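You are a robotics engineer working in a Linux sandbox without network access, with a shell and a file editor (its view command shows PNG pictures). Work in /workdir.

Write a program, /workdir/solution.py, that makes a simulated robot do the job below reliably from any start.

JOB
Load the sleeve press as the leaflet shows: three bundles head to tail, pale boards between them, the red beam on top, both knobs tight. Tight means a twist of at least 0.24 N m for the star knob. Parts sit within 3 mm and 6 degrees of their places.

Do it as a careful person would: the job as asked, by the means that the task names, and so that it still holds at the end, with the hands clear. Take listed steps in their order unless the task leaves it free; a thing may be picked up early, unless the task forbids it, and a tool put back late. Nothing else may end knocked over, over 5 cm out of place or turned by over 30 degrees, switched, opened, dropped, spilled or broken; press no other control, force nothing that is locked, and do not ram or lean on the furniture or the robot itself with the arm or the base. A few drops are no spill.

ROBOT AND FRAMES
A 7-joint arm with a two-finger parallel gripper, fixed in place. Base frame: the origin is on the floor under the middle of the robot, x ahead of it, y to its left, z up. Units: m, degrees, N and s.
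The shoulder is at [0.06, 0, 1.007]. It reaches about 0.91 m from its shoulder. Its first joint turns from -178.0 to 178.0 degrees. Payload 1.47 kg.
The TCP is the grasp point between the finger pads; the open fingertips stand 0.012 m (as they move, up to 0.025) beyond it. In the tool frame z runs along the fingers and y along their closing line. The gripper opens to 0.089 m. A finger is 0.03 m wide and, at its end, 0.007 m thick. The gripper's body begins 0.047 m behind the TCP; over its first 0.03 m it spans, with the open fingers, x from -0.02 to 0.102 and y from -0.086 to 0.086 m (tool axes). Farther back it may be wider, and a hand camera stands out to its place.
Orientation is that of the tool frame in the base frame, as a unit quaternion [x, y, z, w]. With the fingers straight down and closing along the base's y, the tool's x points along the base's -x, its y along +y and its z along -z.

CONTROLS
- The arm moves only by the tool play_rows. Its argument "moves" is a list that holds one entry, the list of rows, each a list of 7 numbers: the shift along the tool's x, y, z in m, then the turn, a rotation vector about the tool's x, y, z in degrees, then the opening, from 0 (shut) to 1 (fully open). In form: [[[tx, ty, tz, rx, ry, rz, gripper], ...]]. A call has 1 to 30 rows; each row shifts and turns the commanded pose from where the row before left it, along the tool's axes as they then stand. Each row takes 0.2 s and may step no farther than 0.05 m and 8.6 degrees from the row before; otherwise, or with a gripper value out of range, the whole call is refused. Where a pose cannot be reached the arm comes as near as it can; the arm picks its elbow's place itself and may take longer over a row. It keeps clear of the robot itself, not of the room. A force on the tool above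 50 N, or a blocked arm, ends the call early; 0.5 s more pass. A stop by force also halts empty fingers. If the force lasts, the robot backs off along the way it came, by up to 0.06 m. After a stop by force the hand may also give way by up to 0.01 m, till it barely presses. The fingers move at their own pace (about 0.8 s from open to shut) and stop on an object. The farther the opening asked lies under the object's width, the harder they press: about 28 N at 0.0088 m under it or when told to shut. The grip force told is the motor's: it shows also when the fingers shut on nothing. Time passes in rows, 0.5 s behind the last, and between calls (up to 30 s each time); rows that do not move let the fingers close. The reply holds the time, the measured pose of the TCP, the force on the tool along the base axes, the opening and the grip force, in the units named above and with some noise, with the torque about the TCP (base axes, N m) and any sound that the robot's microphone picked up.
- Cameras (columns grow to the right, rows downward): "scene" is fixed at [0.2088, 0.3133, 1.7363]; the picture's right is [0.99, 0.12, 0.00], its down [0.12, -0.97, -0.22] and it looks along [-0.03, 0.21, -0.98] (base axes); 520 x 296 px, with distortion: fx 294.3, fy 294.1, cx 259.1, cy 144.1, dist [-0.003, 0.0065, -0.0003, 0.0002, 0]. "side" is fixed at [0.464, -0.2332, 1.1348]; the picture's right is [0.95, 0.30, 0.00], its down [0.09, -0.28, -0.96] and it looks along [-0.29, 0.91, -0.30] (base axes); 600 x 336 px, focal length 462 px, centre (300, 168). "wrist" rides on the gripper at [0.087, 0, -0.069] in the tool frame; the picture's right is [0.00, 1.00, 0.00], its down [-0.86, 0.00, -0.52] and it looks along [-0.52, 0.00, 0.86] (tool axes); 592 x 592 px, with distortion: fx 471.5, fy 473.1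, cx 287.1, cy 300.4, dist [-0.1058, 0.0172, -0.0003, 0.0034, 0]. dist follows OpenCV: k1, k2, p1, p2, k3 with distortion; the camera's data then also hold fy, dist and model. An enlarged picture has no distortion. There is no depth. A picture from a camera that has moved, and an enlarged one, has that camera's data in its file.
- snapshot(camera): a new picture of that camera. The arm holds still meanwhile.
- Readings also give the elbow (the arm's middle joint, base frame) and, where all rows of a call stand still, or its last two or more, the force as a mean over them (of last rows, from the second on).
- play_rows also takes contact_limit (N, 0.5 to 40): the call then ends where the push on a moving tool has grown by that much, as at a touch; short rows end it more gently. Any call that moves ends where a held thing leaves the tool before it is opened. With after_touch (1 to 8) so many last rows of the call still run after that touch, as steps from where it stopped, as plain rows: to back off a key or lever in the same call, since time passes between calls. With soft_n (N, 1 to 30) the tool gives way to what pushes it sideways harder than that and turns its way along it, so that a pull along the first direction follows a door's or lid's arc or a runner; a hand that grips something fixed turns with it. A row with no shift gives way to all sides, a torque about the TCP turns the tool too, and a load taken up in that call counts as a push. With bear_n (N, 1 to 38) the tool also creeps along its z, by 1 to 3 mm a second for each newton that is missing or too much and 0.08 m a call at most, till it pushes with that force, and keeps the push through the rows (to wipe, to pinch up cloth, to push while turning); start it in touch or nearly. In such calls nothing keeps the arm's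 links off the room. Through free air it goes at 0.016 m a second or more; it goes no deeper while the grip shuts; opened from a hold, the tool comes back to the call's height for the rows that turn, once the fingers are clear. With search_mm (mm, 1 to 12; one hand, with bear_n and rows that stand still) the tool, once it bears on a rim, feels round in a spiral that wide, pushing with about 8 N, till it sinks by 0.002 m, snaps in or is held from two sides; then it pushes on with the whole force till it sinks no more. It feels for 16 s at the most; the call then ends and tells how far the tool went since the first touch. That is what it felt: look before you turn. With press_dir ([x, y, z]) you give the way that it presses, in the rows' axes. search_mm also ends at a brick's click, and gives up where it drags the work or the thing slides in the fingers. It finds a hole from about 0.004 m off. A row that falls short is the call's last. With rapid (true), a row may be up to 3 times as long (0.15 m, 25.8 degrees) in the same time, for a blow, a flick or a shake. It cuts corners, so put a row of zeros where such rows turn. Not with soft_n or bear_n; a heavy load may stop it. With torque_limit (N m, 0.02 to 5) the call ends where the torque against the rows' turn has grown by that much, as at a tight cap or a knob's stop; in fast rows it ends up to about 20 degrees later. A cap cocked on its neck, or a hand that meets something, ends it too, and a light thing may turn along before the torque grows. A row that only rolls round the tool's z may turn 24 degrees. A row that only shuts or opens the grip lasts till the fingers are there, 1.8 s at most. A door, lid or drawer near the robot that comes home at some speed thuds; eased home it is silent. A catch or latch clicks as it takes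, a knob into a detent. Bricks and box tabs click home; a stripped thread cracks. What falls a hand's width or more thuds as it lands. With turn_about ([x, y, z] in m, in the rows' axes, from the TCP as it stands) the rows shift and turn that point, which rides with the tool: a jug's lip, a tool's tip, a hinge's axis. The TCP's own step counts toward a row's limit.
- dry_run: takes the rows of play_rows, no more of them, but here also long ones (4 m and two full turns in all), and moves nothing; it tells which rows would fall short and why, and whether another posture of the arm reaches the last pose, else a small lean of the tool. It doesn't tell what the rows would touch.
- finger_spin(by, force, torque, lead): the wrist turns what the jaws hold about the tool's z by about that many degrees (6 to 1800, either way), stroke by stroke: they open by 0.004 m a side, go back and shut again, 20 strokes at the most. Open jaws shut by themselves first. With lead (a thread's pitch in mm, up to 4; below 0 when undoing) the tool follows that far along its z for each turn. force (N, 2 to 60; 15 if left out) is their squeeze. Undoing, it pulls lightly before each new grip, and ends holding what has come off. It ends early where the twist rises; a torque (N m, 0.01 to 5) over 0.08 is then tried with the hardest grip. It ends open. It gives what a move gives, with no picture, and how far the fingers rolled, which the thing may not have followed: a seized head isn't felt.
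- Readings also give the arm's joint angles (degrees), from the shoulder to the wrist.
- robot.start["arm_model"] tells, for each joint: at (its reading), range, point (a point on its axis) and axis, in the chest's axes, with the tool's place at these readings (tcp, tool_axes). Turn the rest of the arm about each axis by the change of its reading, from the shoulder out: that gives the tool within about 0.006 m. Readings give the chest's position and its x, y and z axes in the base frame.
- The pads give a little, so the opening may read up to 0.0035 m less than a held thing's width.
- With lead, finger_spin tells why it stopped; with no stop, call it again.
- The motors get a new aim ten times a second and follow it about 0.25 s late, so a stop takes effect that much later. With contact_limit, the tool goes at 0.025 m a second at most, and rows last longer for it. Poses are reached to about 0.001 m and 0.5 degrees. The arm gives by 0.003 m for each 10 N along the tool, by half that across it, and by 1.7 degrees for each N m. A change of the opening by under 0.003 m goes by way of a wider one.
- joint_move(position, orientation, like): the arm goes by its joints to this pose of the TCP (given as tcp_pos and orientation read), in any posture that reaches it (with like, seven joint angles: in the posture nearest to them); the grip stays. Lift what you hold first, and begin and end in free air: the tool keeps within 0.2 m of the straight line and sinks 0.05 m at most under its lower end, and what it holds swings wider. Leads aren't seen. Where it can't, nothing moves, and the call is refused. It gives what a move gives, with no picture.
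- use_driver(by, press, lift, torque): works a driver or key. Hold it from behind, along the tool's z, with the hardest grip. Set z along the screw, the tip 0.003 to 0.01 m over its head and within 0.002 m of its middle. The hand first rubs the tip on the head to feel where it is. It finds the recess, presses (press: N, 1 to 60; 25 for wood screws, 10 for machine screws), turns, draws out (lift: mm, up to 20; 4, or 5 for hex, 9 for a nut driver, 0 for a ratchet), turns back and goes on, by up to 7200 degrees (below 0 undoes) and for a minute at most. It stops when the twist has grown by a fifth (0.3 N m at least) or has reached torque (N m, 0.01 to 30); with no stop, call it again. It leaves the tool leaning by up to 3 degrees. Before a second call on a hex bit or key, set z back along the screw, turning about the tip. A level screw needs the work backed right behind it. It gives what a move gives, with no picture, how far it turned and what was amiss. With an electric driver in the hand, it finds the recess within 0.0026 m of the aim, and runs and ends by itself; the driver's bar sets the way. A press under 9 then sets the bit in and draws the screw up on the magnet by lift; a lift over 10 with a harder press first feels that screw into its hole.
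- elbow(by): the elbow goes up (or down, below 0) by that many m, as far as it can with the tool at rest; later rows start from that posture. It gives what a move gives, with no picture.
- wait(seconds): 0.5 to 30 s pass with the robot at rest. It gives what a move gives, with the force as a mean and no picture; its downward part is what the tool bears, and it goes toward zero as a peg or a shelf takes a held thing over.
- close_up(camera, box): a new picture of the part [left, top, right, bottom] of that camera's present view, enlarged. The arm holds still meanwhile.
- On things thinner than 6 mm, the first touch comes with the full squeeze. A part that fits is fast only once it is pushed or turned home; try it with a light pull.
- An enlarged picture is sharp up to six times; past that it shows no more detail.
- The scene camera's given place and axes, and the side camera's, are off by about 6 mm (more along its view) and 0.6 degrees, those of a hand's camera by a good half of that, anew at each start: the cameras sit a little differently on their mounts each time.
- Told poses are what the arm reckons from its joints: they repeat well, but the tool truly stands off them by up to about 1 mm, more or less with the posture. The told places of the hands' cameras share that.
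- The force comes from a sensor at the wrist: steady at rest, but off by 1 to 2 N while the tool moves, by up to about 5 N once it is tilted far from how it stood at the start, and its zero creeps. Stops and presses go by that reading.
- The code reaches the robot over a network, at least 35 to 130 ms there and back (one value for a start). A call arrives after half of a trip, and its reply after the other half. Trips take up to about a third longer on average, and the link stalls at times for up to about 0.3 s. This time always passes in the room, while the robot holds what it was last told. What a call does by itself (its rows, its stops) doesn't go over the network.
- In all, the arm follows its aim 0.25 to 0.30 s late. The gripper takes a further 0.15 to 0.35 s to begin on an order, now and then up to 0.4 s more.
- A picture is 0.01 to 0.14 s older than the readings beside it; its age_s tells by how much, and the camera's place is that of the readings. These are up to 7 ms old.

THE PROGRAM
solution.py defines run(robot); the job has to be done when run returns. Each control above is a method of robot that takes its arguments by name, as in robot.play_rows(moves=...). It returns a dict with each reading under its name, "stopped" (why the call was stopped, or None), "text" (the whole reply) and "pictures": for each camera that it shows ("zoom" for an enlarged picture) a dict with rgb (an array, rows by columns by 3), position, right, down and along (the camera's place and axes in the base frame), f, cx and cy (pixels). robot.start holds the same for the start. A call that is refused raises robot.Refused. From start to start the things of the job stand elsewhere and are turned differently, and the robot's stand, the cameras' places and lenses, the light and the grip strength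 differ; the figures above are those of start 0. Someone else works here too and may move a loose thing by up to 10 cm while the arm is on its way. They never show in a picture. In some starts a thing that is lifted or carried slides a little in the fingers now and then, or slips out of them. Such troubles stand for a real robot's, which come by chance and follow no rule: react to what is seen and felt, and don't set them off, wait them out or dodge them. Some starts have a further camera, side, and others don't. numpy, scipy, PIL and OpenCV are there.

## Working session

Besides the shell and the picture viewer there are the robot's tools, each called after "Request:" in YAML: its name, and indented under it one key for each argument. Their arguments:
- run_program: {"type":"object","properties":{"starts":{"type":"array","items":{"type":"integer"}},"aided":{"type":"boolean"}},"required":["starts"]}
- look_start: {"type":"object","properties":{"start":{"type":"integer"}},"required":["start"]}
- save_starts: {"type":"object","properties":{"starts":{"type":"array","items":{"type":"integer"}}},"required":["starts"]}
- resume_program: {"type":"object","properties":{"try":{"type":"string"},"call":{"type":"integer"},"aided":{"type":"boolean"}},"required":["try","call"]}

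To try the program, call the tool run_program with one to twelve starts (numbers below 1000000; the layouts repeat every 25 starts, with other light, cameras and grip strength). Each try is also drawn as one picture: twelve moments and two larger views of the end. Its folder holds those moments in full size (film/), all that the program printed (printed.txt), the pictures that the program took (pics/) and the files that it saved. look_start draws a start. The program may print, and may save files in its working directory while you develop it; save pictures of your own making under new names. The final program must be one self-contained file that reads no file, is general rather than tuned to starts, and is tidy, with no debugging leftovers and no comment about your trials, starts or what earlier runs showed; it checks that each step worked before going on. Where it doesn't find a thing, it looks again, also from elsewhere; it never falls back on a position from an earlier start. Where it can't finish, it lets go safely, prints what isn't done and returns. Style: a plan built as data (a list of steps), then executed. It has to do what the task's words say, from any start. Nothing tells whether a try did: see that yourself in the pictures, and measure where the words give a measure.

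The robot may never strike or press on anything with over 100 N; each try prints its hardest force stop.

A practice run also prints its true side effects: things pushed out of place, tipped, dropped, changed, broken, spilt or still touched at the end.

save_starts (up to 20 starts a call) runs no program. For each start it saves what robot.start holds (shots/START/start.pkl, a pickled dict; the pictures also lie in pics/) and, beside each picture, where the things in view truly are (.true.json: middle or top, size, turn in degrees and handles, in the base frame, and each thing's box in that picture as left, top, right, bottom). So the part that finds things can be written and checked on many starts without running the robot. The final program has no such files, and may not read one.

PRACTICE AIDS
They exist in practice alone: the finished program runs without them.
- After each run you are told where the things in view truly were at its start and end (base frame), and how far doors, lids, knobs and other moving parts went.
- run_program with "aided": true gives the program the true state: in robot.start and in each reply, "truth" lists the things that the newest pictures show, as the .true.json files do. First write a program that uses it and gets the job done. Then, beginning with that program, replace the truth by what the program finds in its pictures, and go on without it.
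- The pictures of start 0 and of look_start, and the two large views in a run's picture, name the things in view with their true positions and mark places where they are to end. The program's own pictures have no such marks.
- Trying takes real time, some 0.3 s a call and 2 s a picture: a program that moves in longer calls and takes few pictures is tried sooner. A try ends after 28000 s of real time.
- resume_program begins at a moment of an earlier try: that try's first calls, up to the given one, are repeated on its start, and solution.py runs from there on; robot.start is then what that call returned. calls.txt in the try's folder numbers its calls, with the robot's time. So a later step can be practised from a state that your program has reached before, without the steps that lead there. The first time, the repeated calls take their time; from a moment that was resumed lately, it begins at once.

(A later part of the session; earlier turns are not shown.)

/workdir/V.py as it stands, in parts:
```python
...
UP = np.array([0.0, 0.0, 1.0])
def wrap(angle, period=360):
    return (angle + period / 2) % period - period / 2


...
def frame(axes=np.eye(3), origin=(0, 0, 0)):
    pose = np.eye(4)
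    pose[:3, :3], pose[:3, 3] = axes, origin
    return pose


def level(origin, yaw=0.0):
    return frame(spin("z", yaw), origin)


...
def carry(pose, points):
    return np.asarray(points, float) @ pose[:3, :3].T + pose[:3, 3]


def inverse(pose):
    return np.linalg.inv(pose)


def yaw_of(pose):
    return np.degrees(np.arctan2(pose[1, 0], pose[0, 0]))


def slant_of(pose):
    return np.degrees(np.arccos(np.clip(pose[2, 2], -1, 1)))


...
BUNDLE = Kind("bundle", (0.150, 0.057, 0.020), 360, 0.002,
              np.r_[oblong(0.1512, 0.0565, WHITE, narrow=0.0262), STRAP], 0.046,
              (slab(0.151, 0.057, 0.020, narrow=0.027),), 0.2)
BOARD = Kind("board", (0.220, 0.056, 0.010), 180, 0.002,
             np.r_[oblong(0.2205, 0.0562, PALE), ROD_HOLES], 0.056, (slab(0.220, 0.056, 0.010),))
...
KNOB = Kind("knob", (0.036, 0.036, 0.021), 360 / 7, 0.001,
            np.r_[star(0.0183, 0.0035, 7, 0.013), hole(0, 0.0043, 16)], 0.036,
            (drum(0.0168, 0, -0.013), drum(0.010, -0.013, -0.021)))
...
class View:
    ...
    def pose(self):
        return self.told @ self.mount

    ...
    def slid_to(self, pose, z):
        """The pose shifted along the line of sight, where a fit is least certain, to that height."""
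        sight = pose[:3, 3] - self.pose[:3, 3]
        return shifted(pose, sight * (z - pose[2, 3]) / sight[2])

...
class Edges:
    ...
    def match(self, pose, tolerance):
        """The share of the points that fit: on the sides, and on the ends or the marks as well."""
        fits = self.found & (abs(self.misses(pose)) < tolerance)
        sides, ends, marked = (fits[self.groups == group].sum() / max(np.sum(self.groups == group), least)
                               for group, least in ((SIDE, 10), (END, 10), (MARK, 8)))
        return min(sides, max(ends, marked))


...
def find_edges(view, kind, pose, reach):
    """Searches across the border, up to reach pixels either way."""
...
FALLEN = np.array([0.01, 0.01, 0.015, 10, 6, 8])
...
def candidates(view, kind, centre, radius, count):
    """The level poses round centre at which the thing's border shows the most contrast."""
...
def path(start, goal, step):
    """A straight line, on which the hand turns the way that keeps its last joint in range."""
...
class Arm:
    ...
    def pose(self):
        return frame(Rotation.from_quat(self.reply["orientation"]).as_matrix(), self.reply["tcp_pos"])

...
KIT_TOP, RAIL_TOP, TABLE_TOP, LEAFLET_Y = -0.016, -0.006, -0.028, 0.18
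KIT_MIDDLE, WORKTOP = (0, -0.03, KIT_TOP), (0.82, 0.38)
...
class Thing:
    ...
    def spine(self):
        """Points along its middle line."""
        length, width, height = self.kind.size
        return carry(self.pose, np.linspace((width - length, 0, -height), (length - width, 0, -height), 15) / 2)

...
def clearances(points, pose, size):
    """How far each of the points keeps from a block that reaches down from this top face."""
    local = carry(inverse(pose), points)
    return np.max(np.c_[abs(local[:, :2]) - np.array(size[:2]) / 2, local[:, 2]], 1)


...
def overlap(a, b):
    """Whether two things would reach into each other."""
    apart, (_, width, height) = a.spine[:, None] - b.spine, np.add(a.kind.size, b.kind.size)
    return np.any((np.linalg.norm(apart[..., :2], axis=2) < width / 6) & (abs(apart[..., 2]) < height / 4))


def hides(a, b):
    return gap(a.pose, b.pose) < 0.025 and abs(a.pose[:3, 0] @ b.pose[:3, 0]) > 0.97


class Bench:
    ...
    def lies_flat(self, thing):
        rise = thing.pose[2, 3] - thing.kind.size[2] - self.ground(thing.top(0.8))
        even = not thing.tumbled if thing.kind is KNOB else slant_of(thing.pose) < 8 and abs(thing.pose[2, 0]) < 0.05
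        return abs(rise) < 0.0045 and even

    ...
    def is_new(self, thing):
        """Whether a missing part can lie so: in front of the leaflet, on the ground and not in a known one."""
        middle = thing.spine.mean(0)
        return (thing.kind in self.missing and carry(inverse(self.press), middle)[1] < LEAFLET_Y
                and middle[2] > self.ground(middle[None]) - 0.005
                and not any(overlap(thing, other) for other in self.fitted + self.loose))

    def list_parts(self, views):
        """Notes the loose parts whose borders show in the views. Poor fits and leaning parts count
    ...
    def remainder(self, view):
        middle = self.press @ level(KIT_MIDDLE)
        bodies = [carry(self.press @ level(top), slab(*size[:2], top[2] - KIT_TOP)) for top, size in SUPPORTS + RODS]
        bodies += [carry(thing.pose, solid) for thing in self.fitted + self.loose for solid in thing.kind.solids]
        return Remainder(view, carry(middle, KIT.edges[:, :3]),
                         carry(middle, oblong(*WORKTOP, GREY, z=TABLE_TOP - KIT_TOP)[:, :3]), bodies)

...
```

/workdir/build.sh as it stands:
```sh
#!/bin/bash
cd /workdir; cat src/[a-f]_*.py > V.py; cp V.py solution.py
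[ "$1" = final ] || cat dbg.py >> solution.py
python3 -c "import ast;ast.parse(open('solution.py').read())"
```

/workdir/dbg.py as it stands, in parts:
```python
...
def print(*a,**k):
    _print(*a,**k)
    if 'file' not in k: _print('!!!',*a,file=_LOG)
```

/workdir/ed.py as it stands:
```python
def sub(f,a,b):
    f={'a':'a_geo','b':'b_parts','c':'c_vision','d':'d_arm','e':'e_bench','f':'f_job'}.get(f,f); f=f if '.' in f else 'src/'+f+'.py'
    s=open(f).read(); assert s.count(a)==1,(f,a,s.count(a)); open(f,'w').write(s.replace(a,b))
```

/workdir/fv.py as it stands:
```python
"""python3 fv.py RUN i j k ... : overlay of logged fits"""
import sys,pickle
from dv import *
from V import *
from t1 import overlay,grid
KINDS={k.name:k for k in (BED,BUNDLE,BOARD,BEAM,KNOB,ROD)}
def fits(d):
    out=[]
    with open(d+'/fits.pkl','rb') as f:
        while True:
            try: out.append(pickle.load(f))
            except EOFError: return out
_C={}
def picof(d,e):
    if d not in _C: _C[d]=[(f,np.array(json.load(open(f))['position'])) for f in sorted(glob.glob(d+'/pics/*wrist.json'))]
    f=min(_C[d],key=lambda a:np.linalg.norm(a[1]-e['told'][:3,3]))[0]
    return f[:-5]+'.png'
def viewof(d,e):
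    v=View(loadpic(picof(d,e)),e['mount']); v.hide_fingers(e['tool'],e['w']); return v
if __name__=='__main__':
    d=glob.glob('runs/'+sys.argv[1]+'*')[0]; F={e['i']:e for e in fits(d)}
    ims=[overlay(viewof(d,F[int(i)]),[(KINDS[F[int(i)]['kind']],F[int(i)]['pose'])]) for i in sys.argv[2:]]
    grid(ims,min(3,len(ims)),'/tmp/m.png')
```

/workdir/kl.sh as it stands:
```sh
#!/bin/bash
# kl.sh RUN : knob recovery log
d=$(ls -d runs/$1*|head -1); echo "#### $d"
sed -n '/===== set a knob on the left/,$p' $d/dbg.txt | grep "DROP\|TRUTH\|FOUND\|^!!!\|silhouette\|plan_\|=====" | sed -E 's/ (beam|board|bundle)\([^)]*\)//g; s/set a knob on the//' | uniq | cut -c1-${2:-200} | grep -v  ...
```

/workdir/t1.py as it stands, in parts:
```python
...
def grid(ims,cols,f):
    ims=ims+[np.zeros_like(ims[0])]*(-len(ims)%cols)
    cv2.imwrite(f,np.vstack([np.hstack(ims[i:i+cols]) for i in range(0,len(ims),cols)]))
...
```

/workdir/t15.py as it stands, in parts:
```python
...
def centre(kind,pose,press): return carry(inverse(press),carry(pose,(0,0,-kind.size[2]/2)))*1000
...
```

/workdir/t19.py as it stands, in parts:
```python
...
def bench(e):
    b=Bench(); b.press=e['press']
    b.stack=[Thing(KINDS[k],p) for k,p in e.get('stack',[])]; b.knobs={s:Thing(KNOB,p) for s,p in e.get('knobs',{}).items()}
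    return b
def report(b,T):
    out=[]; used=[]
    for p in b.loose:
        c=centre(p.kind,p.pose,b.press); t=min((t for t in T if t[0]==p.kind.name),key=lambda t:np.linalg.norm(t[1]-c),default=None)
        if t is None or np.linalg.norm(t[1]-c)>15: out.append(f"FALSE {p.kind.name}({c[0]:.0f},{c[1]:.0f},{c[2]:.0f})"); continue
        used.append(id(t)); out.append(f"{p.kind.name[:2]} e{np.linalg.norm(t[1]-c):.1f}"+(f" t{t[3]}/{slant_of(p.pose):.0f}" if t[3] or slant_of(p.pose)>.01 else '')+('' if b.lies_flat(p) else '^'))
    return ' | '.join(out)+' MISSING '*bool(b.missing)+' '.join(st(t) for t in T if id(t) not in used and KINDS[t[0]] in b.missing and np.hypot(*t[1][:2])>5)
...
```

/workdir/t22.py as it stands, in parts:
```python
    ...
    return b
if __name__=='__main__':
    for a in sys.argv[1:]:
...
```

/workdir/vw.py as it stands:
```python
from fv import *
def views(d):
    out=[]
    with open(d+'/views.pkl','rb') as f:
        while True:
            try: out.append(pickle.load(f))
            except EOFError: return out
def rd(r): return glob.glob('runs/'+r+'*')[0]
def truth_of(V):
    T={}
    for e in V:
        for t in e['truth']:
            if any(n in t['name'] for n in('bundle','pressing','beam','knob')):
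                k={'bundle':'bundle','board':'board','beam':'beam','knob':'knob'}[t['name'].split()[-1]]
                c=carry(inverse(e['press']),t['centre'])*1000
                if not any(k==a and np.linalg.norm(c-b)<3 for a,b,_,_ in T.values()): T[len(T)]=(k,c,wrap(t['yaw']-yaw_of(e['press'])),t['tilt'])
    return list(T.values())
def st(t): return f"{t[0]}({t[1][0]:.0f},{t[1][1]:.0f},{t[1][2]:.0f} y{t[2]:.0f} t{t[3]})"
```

```bash
cd /workdir; ./kl.sh 031_start1010 260| head -40; ./kl.sh 031_start1005 | head -8;  ./kl.sh 031_start1001 | head -14; sed -n '/===== lay the second board/,$p' runs/031_start1012/dbg.txt | grep "DROP\|TRUTH\|FOUND\|^!!!\|silhouette\|plan_" | sed -E 's/ (beam|knob|bundle)\([^)]*\)//g' | uniq | sed -z 's/\nFOUND/ FOUND/g' | cut -c1-200 | head -40
```

```text
#### runs/031_start1010
=====  left rod
DROP knob 0.07 [141.9 -20.2 156.2 | h86.9 t0.1]
TRUTH  knob(260,55,-6 y1 t0) knob(623,297,-758 y-177 t0) FOUND knob(260,56,-6 y60 t0) stack 6
TRUTH  knob(260,55,-6 y1 t0) knob(623,297,-758 y-177 t0) FOUND knob(261,56,-5 y60 t0) stack 6
DROP knob 0.35 [23.3 18.9 156.3 | h101.6 t-0.1]
    silhouette knob [144.8 32.8 5.9 | -152.5 r45.0] cover 9957 share 0.87
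TRUTH  knob(146,28,2 y79 t90) knob(623,297,-758 y-177 t0) FOUND knob(148,26,-2 y-153 t45) stack 6
    silhouette knob [155.9 26.6 0.8 | 80.0 r90.0] cover 11150 share 0.95
TRUTH  knob(146,28,2 y79 t90) knob(623,297,-758 y-177 t0) FOUND knob(146,28,1 y80 t90) stack 6
> plan_shift knob take [157.1 26.4 14.2 | h-10.0 t-30.0] off 0 open 20 put [146.6 -115.1 10.2 | h0.2 t60.0] slant 0
!!!  left rod: the part slipped out of the fingers
    silhouette knob [211.8 26.7 -16.0 | -0.0 r180.0] cover 11095 share 0.91
TRUTH  knob(211,26,-6 y141 t180) knob(623,297,-758 y-177 t0) FOUND knob(212,27,-6 y-0 t180) stack 6
    silhouette knob [211.8 27.1 -16.0 | 20.0 r180.0] cover 11810 share 0.90
TRUTH  knob(211,26,-6 y141 t180) knob(623,297,-758 y-177 t0) FOUND knob(212,27,-6 y20 t180) stack 6
> plan_shift knob take [212.1 28.9 12.8 | h80.0 t-15.0] off 1 open 20 put [237.0 -117.3 13.3 | h172.2 t60.0] slant 105
!!!  left rod: the part slipped out of the fingers
    silhouette knob [213.1 -15.6 -16.0 | 10.0 r180.0] cover 9800 share 0.94
TRUTH  knob(213,-15,-6 y-161 t180) knob(623,297,-758 y-177 t0) FOUND knob(213,-16,-6 y10 t180) stack 6
    silhouette knob [213.1 -16.0 -16.0 | 37.5 r180.0] cover 10704 share 0.94
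TRUTH  knob(213,-15,-6 y-161 t180) knob(623,297,-758 y-177 t0) FOUND knob(213,-16,-6 y37 t180) stack 6
> plan_shift knob take [214.6 -14.9 12.8 | h37.5 t-15.0] off 2 open 20 put [237.0 -117.3 13.4 | h172.2 t60.0] slant 105
!!!  left rod: the part slipped out of the fingers
    silhouette knob [229.1 -27.6 -16.0 | 45.0 r180.0] cover 12662 share 0.94
TRUTH  knob(229,-28,-6 y-156 t180) knob(623,297,-758 y-177 t0) FOUND knob(229,-28,-6 y45 t180) stack 6
    silhouette knob [229.1 -27.6 -16.0 | 20.0 r180.0] cover 10036 share 0.94
TRUTH  knob(229,-28,-6 y-156 t180) knob(623,297,-758 y-177 t0) FOUND knob(229,-28,-6 y20 t180) stack 6
> plan_shift knob take [227.7 -26.4 12.8 | h140.0 t-15.0] off -1 open 20 put [237.0 -117.3 13.3 | h172.2 t60.0] slant 105
TRUTH  knob(249,-124,-6 y-86 t0) knob(623,297,-758 y-177 t0) FOUND knob(249,-124,-5 y74 t0) stack 6
TRUTH  knob(249,-124,-6 y-86 t0) knob(623,297,-758 y-177 t0) FOUND knob(249,-123,-5 y74 t0) stack 6
!!!  left rod: the part slipped out of the fingers
    silhouette knob [295.7 -163.6 -16.0 | -7.5 r180.0] cover 9964 share 0.90
TRUTH  knob(296,-165,-6 y-153 t180) knob(623,297,-758 y-177 t0) FOUND knob(296,-164,-6 y-8 t180) stack 6
    silhouette knob [296.2 -163.6 -16.0 | 2.5 r180.0] cover 9525 share 0.92
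TRUTH  knob(296,-165,-6 y-153 t180) knob(623,297,-758 y-177 t0) FOUND knob(296,-164,-6 y2 t180) stack 6
> plan_shift knob take [297.1 -162.0 12.8 | h62.5 t-15.0] off 1 open 20 put [203.0 -162.4 13.3 | h-8.8 t60.0] slant 105
    silhouette knob [175.5 -168.7 5.9 | -55.0 r45.0] cover 10112 share 0.89
TRUTH  knob(182,-165,-1 y12 t45) knob(623,297,-758 y-177 t0) FOUND knob(182,-164,-2 y-55 t45) stack 6
    silhouette knob [175.5 -168.7 5.9 | -55.0 r45.0] cover 10161 share 0.90
#### runs/031_start1005
=====  left rod
DROP knob 0.7 [-94.2 0.4 157.4 | h115.4 t-0.1]
TRUTH  knob(14,-12,111 y33 t45) knob(259,57,-6 y0 t0) FOUND knob(260,55,-5 y58 t0) stack 6
TRUTH  knob(14,-12,111 y33 t45) knob(259,57,-6 y0 t0) FOUND knob(260,55,-5 y59 t0) stack 6
DROP knob 0.29 [53.4 22.9 156.4 | h103.8 t0.2]
    silhouette knob [168.9 -11.0 0.8 | 107.6 r90.0] cover 8324 share 0.95
TRUTH  knob(14,-12,111 y33 t45) knob(158,-14,2 y-74 t90) FOUND knob(159,-14,1 y108 t90) stack 6
#### runs/031_start1001
=====  left rod
DROP knob 0.54 [-37.3 9.4 157.0 | h123.7 t-0.2]
    silhouette knob [44.3 122.5 -16.0 | 102.5 r-180.0] cover 12386 share 0.95
TRUTH  knob(277,-37,-6 y66 t0) knob(43,122,-6 y71 t180) FOUND knob(277,-37,-5 y124 t0) knob(44,122,-6 y102 t180) stack 6
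=====  right rod
> plan_shift knob take [46.0 122.9 12.8 | h12.5 t-15.0] off 0 open 20 put [25.8 -124.7 13.4 | h34.3 t60.0] slant 105
TRUTH  knob(-94,0,114 y100 t0) knob(19,-134,-6 y173 t0) FOUND knob(19,-134,-5 y128 t0) stack 6
DROP knob -1 [18.7 -134.0 170.4 | h128.4 t-0.1]
    silhouette knob [70.4 -90.8 -16.0 | 87.5 r180.0] cover 13605 share 0.94
TRUTH  knob(-94,0,114 y100 t0) knob(70,-91,-6 y85 t180) FOUND knob(70,-91,-6 y87 t180) stack 6
> plan_shift knob take [69.4 -92.3 12.8 | h-122.5 t-15.0] off -2 open 20 put [65.2 -123.7 13.3 | h30.3 t60.0] slant 105
TRUTH  knob(-94,0,114 y100 t0) knob(57,-135,-6 y20 t0) FOUND knob(57,-135,-5 y130 t0) stack 6
DROP knob 0.63 [94.1 0.2 169.3 | h112.9 t-0.5]
DROP board 0.68 [-38.8 2.8 156.9 | h172.8 t19.9]
!!! lay the second board: injected drop of the board
    silhouette board [-209.1 206.7 -2.8 | -45.0 p8.0 r0.0] cover 10113 share 0.58
    silhouette board [-144.9 211.6 31.0 | 91.2 p-20.0 r0.0] cover 6156 share 0.48
    silhouette board [-211.3 210.5 -10.4 | -45.0 p4.0 r0.0] cover 11412 share 0.62
TRUTH  board(-0,-0,25 y180 t0) board(-108,85,25 y129 t154) FOUND board(-212,211,-15 y-45 t4) stack 2
> plan_shift board None
> plan_drag board None
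!!! lay the second board: there is no way to get at the board
TRUTH  board(-0,-0,25 y180 t0) board(-109,85,25 y129 t154) FOUND board(-404,-245,39 y-178 t20) stack 3
> plan_shift board take [-399.6 -237.5 62.3 | h179.7 t22.2] off -8 open 16 put [-177.0 11.5 22.6 | h90.0 t32.0] slant 0
!!! lay the second board: the fingers missed the board
TRUTH  board(-0,-0,25 y180 t0) board(-109,85,25 y129 t154) FOUND board(-200,50,-8 y177 t10) stack 3
> plan_shift board take [-201.0 47.6 12.4 | h177.4 t-1.9] off -1 open 16 put [-177.0 21.4 19.2 | h-90.0 t5.0] slant 0
!!! lay the second board: the fingers missed the board
    silhouette board [-210.0 207.6 -2.8 | -45.0 p8.0 r0.0] cover 10048 share 0.59
    silhouette board [-98.1 83.4 -6.0 | -47.5 p0.0 r0.0] cover 8994 share 0.22
    silhouette board [-212.4 210.2 -2.8 | -45.0 p8.0 r0.0] cover 10669 share 0.60
TRUTH  board(-0,-0,25 y180 t0) board(-109,85,25 y129 t154) FOUND stack 3
TRUTH  board(-0,-0,25 y180 t0) board(-109,85,25 y129 t154) FOUND board(-405,-245,39 y-178 t19) stack 3
> plan_shift board take [-428.3 -239.1 57.2 | h179.6 t9.2] off 20 open 16 put [-177.0 40.1 21.5 | h90.0 t18.0] slant 0
!!! lay the second board: the fingers missed the board
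    silhouette board [-210.8 206.8 6.5 | -45.0 p13.0 r0.0] cover 13328 share 0.59
    silhouette board [-209.3 204.3 4.7 | -45.0 p12.0 r-0.0] cover 12365 share 0.57
    silhouette board [-100.3 207.0 5.4 | -132.5 p6.0 r0.0] cover 13036 share 0.49
TRUTH  board(-0,-0,25 y180 t0) board(-109,85,25 y129 t154) FOUND stack 3
    silhouette board [-173.1 215.2 -6.6 | 110.0 p6.0 r0.0] cover 9806 share 0.47
    silhouette board [-104.5 211.8 -4.1 | -130.0 p1.0 r0.0] cover 10738 share 0.49
    silhouette board [-98.6 83.4 -6.0 | -47.5 p0.0 r0.0] cover 9785 share 0.22
TRUTH  board(-0,-0,25 y180 t0) board(-109,85,25 y129 t154) FOUND stack 3
!!! lay the second board: no board was found
TRUTH  board(-0,-0,25 y180 t0) board(-109,85,25 y129 t154) FOUND board(-405,-244,42 y-178 t21) stack 3
> plan_shift board take [-379.0 -235.9 67.2 | h179.5 t8.5] off -30 open 16 put [-177.0 -9.9 21.5 | h90.0 t18.0] slant 0
!!! lay the second board: the fingers missed the board
    silhouette board [-211.0 208.8 0.9 | -45.0 p10.0 r0.0] cover 13826 share 0.63
TRUTH  board(-0,-0,25 y180 t0) board(-109,85,25 y129 t154) FOUND board(-212,209,-4 y-45 t10) stack 3
> plan_shift board None
> plan_drag board None
!!! lay the second board: there is no way to get at the board
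    silhouette board [-167.6 202.1 58.1 | -67.5 p46.0 r-0.0] cover 9267 share 0.64
```

```bash
cd /workdir; cat > t25.py <<'E'
from t22 import *
d=rd('031_start1012'); V=[e for e in views(d) if e['survey']==3 and any(w in('survey','inspect') for w in e['who'])]
vs=[viewof(d,x) for x in V]; b=bench(V[0]); b.list_parts(vs[:6]); b.loose=[p for p in b.loose if b.lies_flat(p)]
print([ (t['name'],t['centre'],t['yaw'],t['tilt']) for t in V[0]['truth'] if 'pressing' in t['name']])
ims=[];ws=[]
for v in [vs[i] for i in (0,4,5)]:
    r=b.remainder(v); ims.append(cv2.resize(np.clip(v.rgb-8,0,255)[:,:,::-1].astype(np.uint8),(400,400))); ws.append(cv2.resize(cv2.cvtColor(np.uint8(r.weights*127+128),8),(400,400)))
grid(ims+ws,3,'/tmp/m.png')
E
python3 t25.py; n=$(grep -n "a pose was out of reach" runs/031_start1010/dbg.txt | head -1 | cut -d: -f1); sed -n "$((n-16)),$((n+3))p" runs/031_start1010/dbg.txt | grep -v snapshot | cut -c1-330; grep -h "left the tool" runs/031*/dbg.txt | cut -c1-90
```

```text
[('pale pressing board', [0.277, 0.671, 0.793], 84.0, 154), ('pale pressing board', [0.293, 0.534, 0.793], 135.0, 0)]
> plan_shift knob take [182.5 -163.8 16.3 | h-145.0 t15.0] off 0 open 20 put [166.6 -164.4 10.2 | h-2.8 t60.0] slant 0
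> plan_shift knob take [182.5 -163.8 16.3 | h-145.0 t15.0] off 0 open 20 put [166.6 -164.4 10.2 | h-2.8 t60.0] slant 0
  606 t1351 move<travel<travel 9  [182.9 -162.9 157.2 | h-145.1 t14.6] w55.9 F[-0.1, -0.7, 0.1] J[91, -11, -53, 130, 3, 66, -132] S0.387 
  607 t1354 move<approach<travel 4 {'contact_limit': 12} [182.8 -163.6 116.5 | h-145.1 t15.2] w55.9 F[0.0, -0.6, 0.1] J[91, -5, -54, 133, 8, 60, -138] S0.372 
  608 t1357 move<approach<hover 6 {'contact_limit': 12} [182.6 -163.3 51.7 | h-144.9 t14.8] w55.9 F[0.1, -0.6, 0.1] J[93, 8, -57, 137, 23, 52, -150] S0.354 
  609 t1358 move<approach<hover 2 {'contact_limit': 12} [182.4 -163.3 45.9 | h-145.0 t14.8] w55.9 F[-0.1, -0.4, 0.0] J[93, 10, -56, 137, 24, 51, -151] S0.353 
  610 t1360 feel<close_on<pick 7 {'contact_limit': 5} [182.6 -164.3 15.9 | h-144.9 t15.1] w55.9 F[-0.3, -0.7, 0.3] J[88, 16, -51, 137, 32, 48, -158] S0.349 
  611 t1362 grip<close_on<pick 2  [182.8 -164.2 16.1 | h-144.9 t15.1] w35.1 F[-0.5, -0.5, 0.0] J[88, 16, -51, 137, 32, 48, -158] S0.349 
  612 t1364 move<pick<make_way 5  [182.3 -164.1 28.5 | h-144.9 t15.1] w35.1 F[0.2, -0.6, -0.2] J[90, 13, -53, 137, 29, 50, -155] S0.350 
  613 t1366 move<rise_to<travel 4  [182.0 -163.7 68.5 | h-144.9 t15.1] w35.1 F[-0.1, -0.4, -0.4] J[92, 4, -56, 136, 18, 53, -146] S0.357 
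  614 t1374 move<travel<lay_down 30  [170.3 -164.1 68.1 | h54.2 t48.2] w35.1 F[-0.2, -0.8, -1.2] J[-31, -45, 99, 144, 174, -7, -104] S0.182 out of reach, approached as far as the arm can: row 29 (row 29: the arm would meet the robot's body; short by 0.0 m and 5.0 degrees)
  615 t1375 move<travel<lay_down 11  [170.5 -164.2 68.2 | h54.2 t48.2] w35.1 F[-0.1, -0.7, -1.2] J[-31, -45, 99, 144, 174, -6, -104] S0.182 out of reach, approached as far as the arm can: row 1 (row 1: the arm would meet the robot's body; short by 0.0 m and 6.0 degrees)
  616 t1376 move<travel<lay_down 11  [170.5 -164.2 68.2 | h54.2 t48.2] w35.1 F[-0.3, -0.6, -1.1] J[-31, -45, 99, 144, 174, -6, -104] S0.182 out of reach, approached as far as the arm can: row 1 (row 1: the arm would meet the robot's body; short by 0.0 m and 6.0 degrees)
  617 t1376 move<travel<lay_down 11  [170.5 -164.2 68.2 | h54.2 t48.2] w35.1 F[-0.2, -0.7, -1.1] J[-31, -45, 99, 144, 174, -6, -104] S0.182 out of reach, approached as far as the arm can: row 1 (row 1: the arm would meet the robot's body; short by 0.0 m and 6.0 degrees)
  618 t1377 move<travel<lay_down 11  [170.5 -164.2 68.2 | h54.2 t48.2] w35.1 F[-0.1, -0.6, -1.0] J[-31, -45, 99, 144, 174, -6, -104] S0.182 out of reach, approached as far as the arm can: row 1 (row 1: the arm would meet the robot's body; short by 0.0 m and 6.0 degrees)
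  619 t1378 move<travel<lay_down 11  [170.5 -164.2 68.2 | h54.2 t48.2] w35.1 F[-0.1, -0.5, -1.1] J[-31, -45, 99, 144, 174, -6, -104] S0.182 out of reach, approached as far as the arm can: row 1 (row 1: the arm would meet the robot's body; short by 0.0 m and 6.0 degrees)
!!! set a knob on the left rod: a pose was out of reach
  620 t1379 free_hand<carry_out<carry_out wait {'seconds': 0.5} [170.5 -164.2 68.2 | h54.2 t48.2] w35.1 F[-0.1, -0.6, -1.2] J[-31, -45, 99, 144, 174, -6, -104] S0.182 
  621 t1381 move<rise_to<travel 4  [170.3 -164.3 95.8 | h54.2 t48.2] w35.1 F[-0.5, -0.4, -1.1] J[-26, -42, 93, 144, 170, -10, -104] S0.180 out of reach, approached as far as the arm can: row 3 (row 3: the arm would meet the robot's body; short by 0.012 m and 0.0 degrees)
  622 t1388 move<travel<lay_down 29  [181.9 -163.1 108.2 | h-145.4 t15.0] w35.1 F[-0.2, -0.6, -0.7] J[10, -2, 26, 134, 14, 59, -142] S0.369 
  210 t442 move<rise_to<_drop 8  [-262.2 40.5 152.8 | h90.2 t20.1] w0.0 F[0.2, 0.0, 0.1] J
  309 t634 move<rise_to<travel 8  [175.7 50.9 157.7 | h90.5 t8.0] w0.0 F[0.1, -0.1, -0.1] 
  391 t794 move<rise_to<_drop 8  [259.1 54.4 157.5 | h87.5 t0.1] w0.0 F[0.1, -0.2, 0.1] J[
  481 t976 move<rise_to<travel 9  [141.0 -115.4 170.0 | h89.2 t0.1] w0.0 F[0.0, -0.1, 0.2]
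  603 t1287 move<rise_to<travel 9  [80.6 -111.7 126.1 | h57.4 t-14.7] w0.0 F[0.0, -0.2, 1.
  302 t558 move<rise_to<travel 8  [156.5 26.0 155.7 | h-10.3 t-30.0] w0.0 F[-0.1, -0.1, 0.
  352 t695 move<travel<lay_down 25  [230.5 -61.4 65.2 | h136.1 t30.5] w0.0 F[0.5, -2.1, 0.
  411 t841 move<travel<lay_down 30  [214.5 -18.5 64.7 | h42.2 t-12.2] w0.0 F[0.2, 0.1, -0.
  510 t1086 move<travel<travel 14  [247.5 -123.5 156.6 | h74.0 t-0.2] w0.0 F[-0.4, 0.2, -0
  48 t90 move<rise_to<travel 8  [-186.2 -148.0 125.3 | h-176.9 t13.3] w0.0 F[-0.9, 0.3, 0.
  102 t180 move<rise_to<_drop 8  [-178.3 40.5 139.4 | h90.1 t20.1] w0.0 F[0.8, 0.0, 1.0] J
  333 t646 move<rise_to<travel 8  [133.5 -166.5 156.8 | h179.2 t13.0] w0.0 F[0.4, -0.3, 0.
  360 t697 move<rise_to<travel 8  [150.2 -166.5 157.1 | h176.9 t13.0] w0.0 F[0.3, -0.2, 0.
```

View /tmp/m.png

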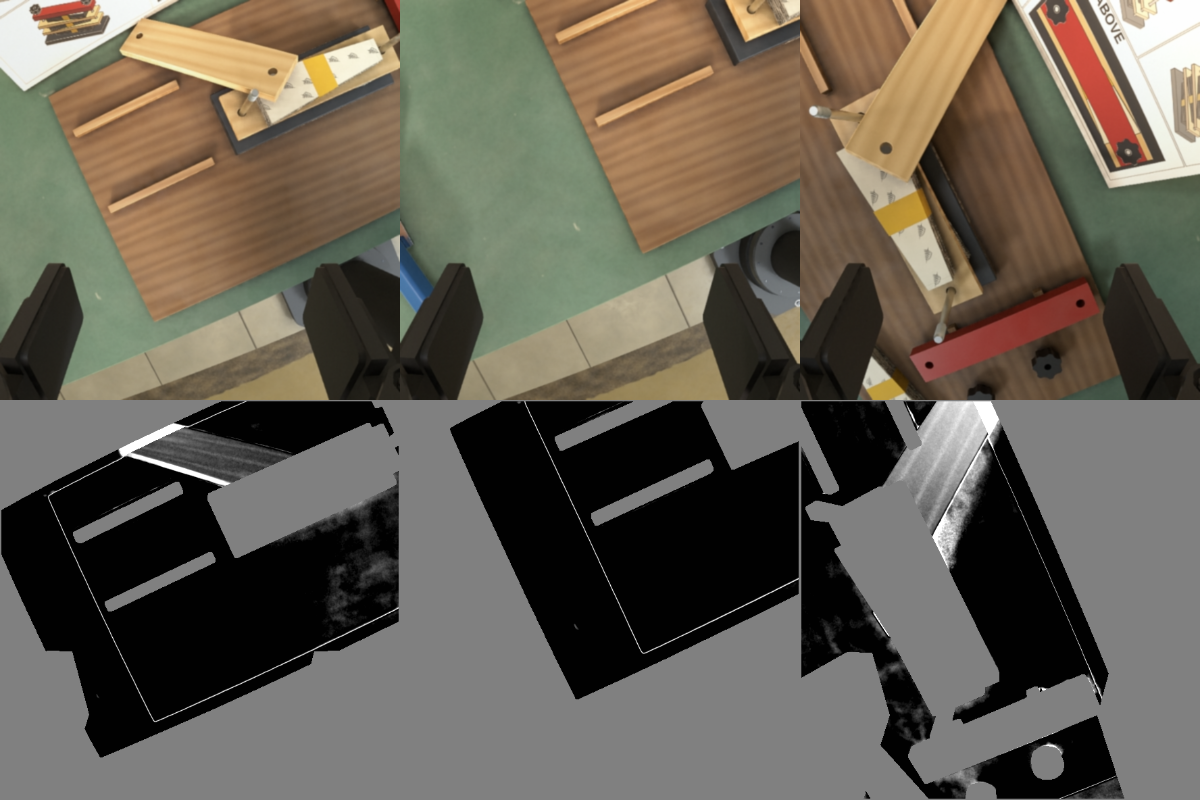

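```bash
cd /workdir; python3 - <<'E'
from ed import sub
sub('c','''    def fill(self''','''    def leant(self, pose, length, rises):
        """The pose of a long thing with each of its ends raised along the line of sight."""
        a, b = (self.slid_to(pose @ level((side * length / 2, 0, 0)), pose[2, 3] + rise)[:3, 3]
                for side, rise in zip((-1, 1), rises))
        x, y, z = b - a
        return frame(Rotation.from_euler("ZY", (np.arctan2(y, x), -np.arctan2(z, np.hypot(x, y)))).as_matrix(),
                     (a + b) / 2)

    def fill(self''')
sub('e','''as if it lay on the kit or the stack, then higher."""''','''as if it lay on the kit or the stack,
        then on other parts, then leaning."""''')
sub('e','''        for rise, (view, guess) in product((0.012, 0.024), tried):
            yield view, view.slid_to(guess, guess[2, 3] + rise)
''','''        for rises, (view, guess) in product([] if kind is KNOB else RISES, tried):
            yield view, view.leant(guess, kind.size[0], rises)
''')
sub('e','''# Grips, the best first''','''# How much higher than on level ground the two ends of a fallen part may lie.
RISES = [(0.016, 0.016), (0, 0.045), (0.045, 0), (0, 0.085), (0.085, 0)]

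# Grips, the best first''')
sub('e','''        """Whether a missing part can lie so: in front of the leaflet, on the ground and not in a known one."""
        middle = thing.spine.mean(0)
        return (thing.kind in self.missing and carry(inverse(self.press), middle)[1] < LEAFLET_Y
''','''        """Whether a missing part can lie so: over the worktop, and not in a known part."""
        middle = thing.spine.mean(0)
        return (thing.kind in self.missing and clearances([middle - UP], self.press @ level(KIT_MIDDLE), WORKTOP) < 0
''')
E
./build.sh; cat > t26.py <<'E'
# all sure fits for missing kinds in surveys with a non-flat long part
from t22 import *
import V as VV
def surveys(runs):
    for d in sorted(sum((glob.glob('runs/'+r+'*') for r in runs),[])):
        V=views(d); seen=set()
        for k in sorted(set(e['survey'] for e in V)):
            W=[e for e in V if e['survey']==k and 'survey' in e['who'] and 'inspect' not in e['who']][:6]
            if len(W)<6: continue
            T=truth_of(W); odd=tuple(sorted((t[0],*np.round(t[1][:2]/15)) for t in T if t[0]!='knob' and 6<t[3]<174))
            if odd and (odd,k%3) not in seen: seen.add((odd,k%3)); yield d,k,W,T
if __name__=='__main__':
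  _fit=VV.fit; LOG=[]
  def fit(views,kind,guess,*a):
    r=_fit(views,kind,guess,*a); LOG.append((kind,r)); return r
  VV.fit=fit
  for i,(d,k,W,T) in enumerate(surveys(['029','031'])):
    if i%2!=int(sys.argv[1]): continue
    vs=[viewof(d,x) for x in W]; b=bench(W[0]); t0=time.time(); LOG.clear()
    if b.stack and b.stack[-1].kind is BUNDLE: b.stack.pop()
    b.list_parts(vs); out=[]
    for kind,r in sorted(LOG,key=lambda a:-a[1].match):
        if r.sure and kind is not KNOB and not b.lies_flat(Thing(kind,r.pose)):
            c=centre(kind,r.pose,b.press); t=min((t for t in T if t[0]==kind.name),key=lambda t:np.linalg.norm(t[1]-c)); e=np.linalg.norm(t[1]-c)
            key=(kind.name,e<8,tuple(np.round(c[:2]/60)))
            if key not in [o[0] for o in out]: out.append((key,f"{kind.name}{'' if e<8 else ' FALSE'+str(c.round())} {r.seen:.2f}/{r.match:.2f}"))
    print(d[5:],k,[st(t) for t in T if t[0]!='knob' and 6<t[3]<174][:1],report(b,T).replace('kn ','k'),len(LOG),'fits %.0fs'%(time.time()-t0)); print('       ',*(o[1]+';' for o in out),flush=True)
E
(timeout 570 python3 t26.py 0 > /tmp/o1 2>&1 & timeout 570 python3 t26.py 1 > /tmp/o2 2>&1; wait); cat /tmp/o1 /tmp/o2 | cut -c1-330
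```

```text
029_start1001 2 ['bundle(-149,-115,2 y2 t26)'] bu e0.6 | bu e0.6 | bo e0.2 | bo e0.2 | be e0.7 | ke0.8 | ke0.7 | bu e0.4 t26/15^ 138 fits 43s
        bundle 1.00/0.73; bundle FALSE[  15. -140.   48.] 1.00/0.67; bundle FALSE[ -62. -104.    7.] 1.00/0.66; bundle FALSE[ 203. -136.   45.] 1.00/0.62; bundle FALSE[-217.  -67.   -6.] 1.00/0.62;
029_start1001 7 ['beam(184,-41,47 y170 t90)'] bu e1.4 | ke0.8 MISSING beam(184,-41,47 y170 t90) knob(361,-46,-18 y-0 t180) 52 fits 19s
       
029_start1005 2 ['board(-50,38,19 y123 t164)'] bu e0.6 | bu e1.7 | bo e1.1 | be e1.0 | ke0.9 | ke1.7 | bo e1.5 t164/16^ MISSING  241 fits 72s
        board 1.00/0.94; board FALSE[167.  17.  17.] 1.00/0.88; bundle FALSE[ 203. -137.   45.] 1.00/0.64;
029_start1012 4 ['bundle(-5,-100,17 y94 t18)'] bu e0.1 | bo e0.6 | be e0.7 | ke1.1 | ke0.7 | bu e1.0 t18/18^ 117 fits 38s
        bundle 1.00/0.72; bundle FALSE[ 406. -207.   41.] 0.78/0.69;
031_start1001 4 ['beam(144,9,1 y104 t11)'] bu e1.8 | ke0.8 | ke0.7 | be e0.9 t11/11^ 84 fits 25s
        beam 1.00/0.93; beam FALSE[137.   7.  18.] 1.00/0.60;
031_start1005 2 ['board(-50,48,17 y133 t164)'] bu e0.9 | bu e1.7 | bo e1.2 | be e1.1 | ke0.9 | ke1.8 | bo e1.2 t164/16^ | bu e1.7 232 fits 69s
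        board 1.00/0.92; bundle FALSE[ 203. -136.   45.] 1.00/0.65; board FALSE[167. -10.  17.] 1.00/0.63;
031_start1011 4 ['bundle(7,-112,-0 y39 t17)'] bu e1.9 | bo e1.1 | be e1.2 | ke2.1 | ke2.2 | bu e1.0 t17/15^ 143 fits 43s
        bundle 1.00/1.00; bundle FALSE[ 204. -136.   45.] 1.00/0.61;
031_start1012 3 ['board(-108,85,25 y129 t154)'] bu e0.2 | be e0.7 | ke1.0 | ke0.7 | bu e0.9 MISSING board(-108,85,25 y129 t154) 137 fits 47s
        board 1.00/0.78;
031_start1012 5 ['board(-109,85,25 y129 t154)'] bu e0.3 | bu e1.1 | be e0.9 | ke0.7 | ke1.2 MISSING board(-109,85,25 y129 t154) 54 fits 22s
        board 0.97/0.76;
029_start1001 6 ['beam(184,-41,47 y170 t90)'] bu e2.9 t4/0 | ke0.7 MISSING beam(184,-41,47 y170 t90) knob(361,-46,-18 y-0 t180) 63 fits 23s
       
029_start1001 8 ['beam(185,-40,47 y170 t90)'] bu e1.8 | ke0.7 MISSING beam(185,-40,47 y170 t90) knob(361,-46,-18 y-0 t180) 63 fits 22s
        beam FALSE[290.  30. -25.] 1.00/0.75; beam FALSE[-200.  120.  -24.] 0.98/0.74;
029_start1005 3 ['board(-51,44,18 y123 t164)'] bu e1.9 | bu e1.6 | bo e1.3 | be e1.3 | ke1.1 | ke1.7 | bo e1.8 t164/16^ | FALSE bundle(-13,-132,30) 225 fits 67s
        board 1.00/0.91; bundle FALSE[ -13. -132.   30.] 1.00/0.62; bundle FALSE[ 205. -136.   47.] 1.00/0.61;
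029_start1013 3 ['board(-63,35,19 y132 t163)'] bu e1.6 | bu e1.0 | bo e1.2 | be e2.1 | ke1.8 | ke1.7 | bo e1.7 t163/17^ MISSING  268 fits 82s
        board 1.00/0.94; bundle FALSE[ 205. -134.   51.] 1.00/0.62; board FALSE[166.  21.   8.] 1.00/0.62;
031_start1001 5 ['beam(144,9,1 y104 t11)'] bu e2.0 | ke0.8 | be e1.7 t11/15^ | ke0.6 86 fits 27s
        beam 1.00/0.97; beam FALSE[-200.  120.  -23.] 0.98/0.74; beam FALSE[138.   8.  15.] 1.00/0.60;
031_start1009 2 ['bundle(-81,-70,10 y1 t19)'] bu e1.2 | bu e1.0 | bo e1.1 | bo e1.2 | be e1.5 | ke1.2 | bu e1.6 t19/17^ | ke1.1 180 fits 52s
        bundle 1.00/1.00; bundle FALSE[ 204. -136.   45.] 1.00/0.65;
031_start1011 7 ['bundle(89,-70,8 y2 t11)'] be e1.2 | ke2.1 | ke2.0 | bu e1.3 t11/10^ 115 fits 35s
        bundle 1.00/1.00; bundle FALSE[108. -66.  61.] 1.00/0.63;
031_start1012 4 ['board(-109,85,25 y129 t154)'] bu e0.1 | bu e0.8 | be e0.8 | ke1.1 | ke0.7 MISSING board(-109,85,25 y129 t154) 43 fits 20s
        board 0.97/0.84; board FALSE[167.  19.  17.] 1.00/0.74;
031_start1013 4 ['bundle(-22,-76,19 y141 t25)'] bu e1.1 | bo e0.8 | be e1.5 | ke1.6 | bu e1.8 t25/25^ | ke1.9 150 fits 45s
        bundle 1.00/1.00; bundle FALSE[-18. -74.  27.] 1.00/0.68;
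```

```bash
cd /workdir; cat > t27.py <<'E'
from t26 import *
d=rd('031_start1012'); W=[e for e in views(d) if e['survey']==4 and 'survey' in e['who'] and 'inspect' not in e['who']][:6]
vs=[viewof(d,x) for x in W]; b=bench(W[0]); b.stack.pop()
_fit=VV.fit; LOG=[]
def fit(views,kind,guess,*a):
    r=_fit(views,kind,guess,*a); LOG.append((kind,r)); return r
VV.fit=fit
b.list_parts(vs)
for kind,r in LOG:
    if kind is BOARD and r.sure:
        t=Thing(kind,r.pose); print(centre(kind,r.pose,b.press).round(),r.match,slant_of(r.pose),Rotation.from_matrix((inverse(b.press)@r.pose)[:3,:3]).as_euler('ZYX',degrees=True).round(),b.is_new(t),[overlap(t,o) for o in b.fitted+b.loose],[hides(t,o) for o in b.loose])
E
python3 t27.py; python3 - <<'E'
import sys; sys.path.insert(0,'/workdir')
from vw import *
d=rd('031_start1012'); print({(t['name'],str(t['centre']),t['tilt'],t['yaw']) for e in views(d)[-20:] for t in e['truth'] if 'pressing' in t['name']})
E
```

```text
[166.  19.  12.] 0.6658653846153846 11.971721826453818 [90.  0. 12.] True [np.False_, np.False_, np.False_, np.False_, np.False_, np.False_, np.False_] [np.False_, np.False_, np.True_, np.False_, np.False_]
[167.  19.  17.] 0.7378706199460916 21.82650330793095 [90.  0. 22.] True [np.False_, np.False_, np.False_, np.False_, np.False_, np.False_, np.False_] [np.False_, np.False_, np.True_, np.False_, np.False_]
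[-0. -0. 25.] 0.8356741573033708 3.1964717366157682 [-180.   -0.   -3.] False [np.False_, np.True_, np.False_, np.False_, np.False_, np.False_, np.False_] [np.False_, np.True_, np.False_, np.False_, np.False_]
[167.  19.  17.] 0.692722371967655 21.847237303522892 [90.  0. 22.] True [np.False_, np.False_, np.False_, np.False_, np.False_, np.False_, np.False_] [np.False_, np.False_, np.True_, np.False_, np.False_]
{('pale pressing board', '[0.276, 0.671, 0.793]', 154, 84.0), ('pale pressing board', '[0.293, 0.534, 0.793]', 0, 135.0)}
```

```bash
cd /workdir; cat > t27.py <<'E'
from t26 import *
d=rd('031_start1012')
for k in (3,4,5):
  W=[e for e in views(d) if e['survey']==k and 'survey' in e['who'] and 'inspect' not in e['who']][:6]
  vs=[viewof(d,x) for x in W]; b=bench(W[0]); b.stack.pop()
  true=b.press@frame(Rotation.from_euler('ZY',(129,26),degrees=True).as_matrix(),(-.109,.085,.025))@level((0,0,.005))
  s=fit(vs,BOARD,true,FALLEN,(16,12,6,3,3)); print('from truth',centre(BOARD,s.pose,b.press).round(),s.seen,s.match,[round(find_edges(v,BOARD,s.pose,3).match(s.pose,1.7),2) for v in vs])
  for i,v in enumerate(vs):
    eye,along=v.pose[:3,3],v.pose[:3,2]; on=eye+along*(b.press[2,3]-eye[2])/along[2]
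    print(i,[(centre(BOARD,g,b.press)[:2].round().tolist(),round(wrap(yaw_of(inverse(b.press)@g),180))) for g in candidates(v,BOARD,on,.24,5)],'want',centre(BOARD,v.leant(level(true[:3,3]),.22,(0,0)) if 0 else v.slid_to(true,b.press[2,3]),b.press)[:2].round())
E
python3 t27.py
```

```text
from truth [-109.   83.   24.] 1.0 0.4800824175824176 [np.float64(0.54), np.float64(0.0), np.float64(0.0), np.float64(0.33), np.float64(0.0), np.float64(0.37)]
0 [([51.0, 4.0], 0), ([3.0, 4.0], 0), ([-222.0, -255.0], -2), ([-250.0, -255.0], -2), ([-192.0, -256.0], -2)] want [-103.   96.]
1 [([-1.0, 4.0], 0), ([-42.0, 2.0], -2), ([-7.0, -256.0], 0), ([21.0, -256.0], -2), ([30.0, 4.0], 0)] want [-130.   96.]
2 [([161.0, 21.0], -89), ([156.0, -159.0], 9), ([202.0, -144.0], -2), ([284.0, 22.0], -89), ([200.0, 106.0], -2)] want [-149.   95.]
3 [([-11.0, 7.0], -2), ([-123.0, -260.0], 0), ([22.0, 5.0], -2), ([-127.0, -293.0], -4), ([58.0, -402.0], 49)] want [-120.  105.]
4 [([-280.0, 68.0], 89), ([-200.0, -168.0], 0), ([-313.0, -259.0], 0), ([-201.0, 46.0], -4), ([-164.0, 12.0], -4)] want [-90. 102.]
5 [([-36.0, 212.0], 5), ([-79.0, 207.0], 3), ([-8.0, 212.0], 3), ([12.0, -17.0], 5), ([190.0, 17.0], -89)] want [-118.   84.]
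from truth [-109.   83.   25.] 1.0 0.4121031746031746 [np.float64(0.45), np.float64(0.0), np.float64(0.0), np.float64(0.0), np.float64(0.0), np.float64(0.38)]
0 [([2.0, 3.0], 0), ([-242.0, -255.0], -2), ([48.0, 1.0], -2), ([-210.0, -257.0], -2), ([-303.0, -254.0], -2)] want [-104.   96.]
1 [([-3.0, 3.0], 0), ([-46.0, 3.0], -2), ([26.0, 5.0], 0), ([86.0, 5.0], 0), ([31.0, 102.0], 0)] want [-131.   96.]
2 [([156.0, -159.0], 9), ([163.0, 21.0], 89), ([200.0, -152.0], 7), ([282.0, -61.0], 89), ([282.0, -115.0], 89)] want [-148.   95.]
3 [([-8.0, 7.0], -2), ([-131.0, -260.0], 0), ([24.0, 6.0], -2), ([-75.0, -294.0], -2), ([75.0, -390.0], 44)] want [-119.  104.]
4 [([-281.0, 70.0], 89), ([-404.0, -271.0], -2), ([-350.0, -274.0], -2), ([-200.0, 91.0], 0), ([-199.0, 50.0], 3)] want [-91. 102.]
5 [([-76.0, 209.0], 5), ([9.0, 215.0], 7), ([-108.0, 205.0], 3), ([-33.0, 212.0], 5), ([190.0, 22.0], -87)] want [-118.   84.]
from truth [-109.   83.   22.] 1.0 0.5952380952380953 [np.float64(0.22), np.float64(0.56), np.float64(0.0), np.float64(0.0), np.float64(0.0), np.float64(0.64)]
0 [([47.0, -0.0], -2), ([1.0, 3.0], 0), ([-235.0, -256.0], 0), ([-204.0, -256.0], 0), ([-170.0, -256.0], -2)] want [-105.   96.]
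1 [([-2.0, 4.0], 0), ([-48.0, 4.0], 0), ([37.0, 4.0], 0), ([275.0, 21.0], -89), ([83.0, 4.0], -2)] want [-132.   96.]
2 [([155.0, -160.0], 9), ([161.0, -2.0], 89), ([201.0, -143.0], 0), ([460.0, 101.0], 89), ([515.0, -237.0], -2)] want [-147.   95.]
3 [([9.0, 8.0], 3), ([-138.0, -261.0], 0), ([-22.0, 5.0], 0), ([6.0, -337.0], 45), ([186.0, -62.0], 89)] want [-118.  105.]
4 [([-198.0, 50.0], 0), ([-199.0, 94.0], -4), ([-282.0, 69.0], 89), ([-342.0, -258.0], 0), ([-317.0, -272.0], -2)] want [-91. 102.]
5 [([-122.0, 204.0], 5), ([-32.0, 211.0], 5), ([-79.0, 207.0], 5), ([188.0, 22.0], -89), ([-150.0, 201.0], 5)] want [-118.   86.]
```

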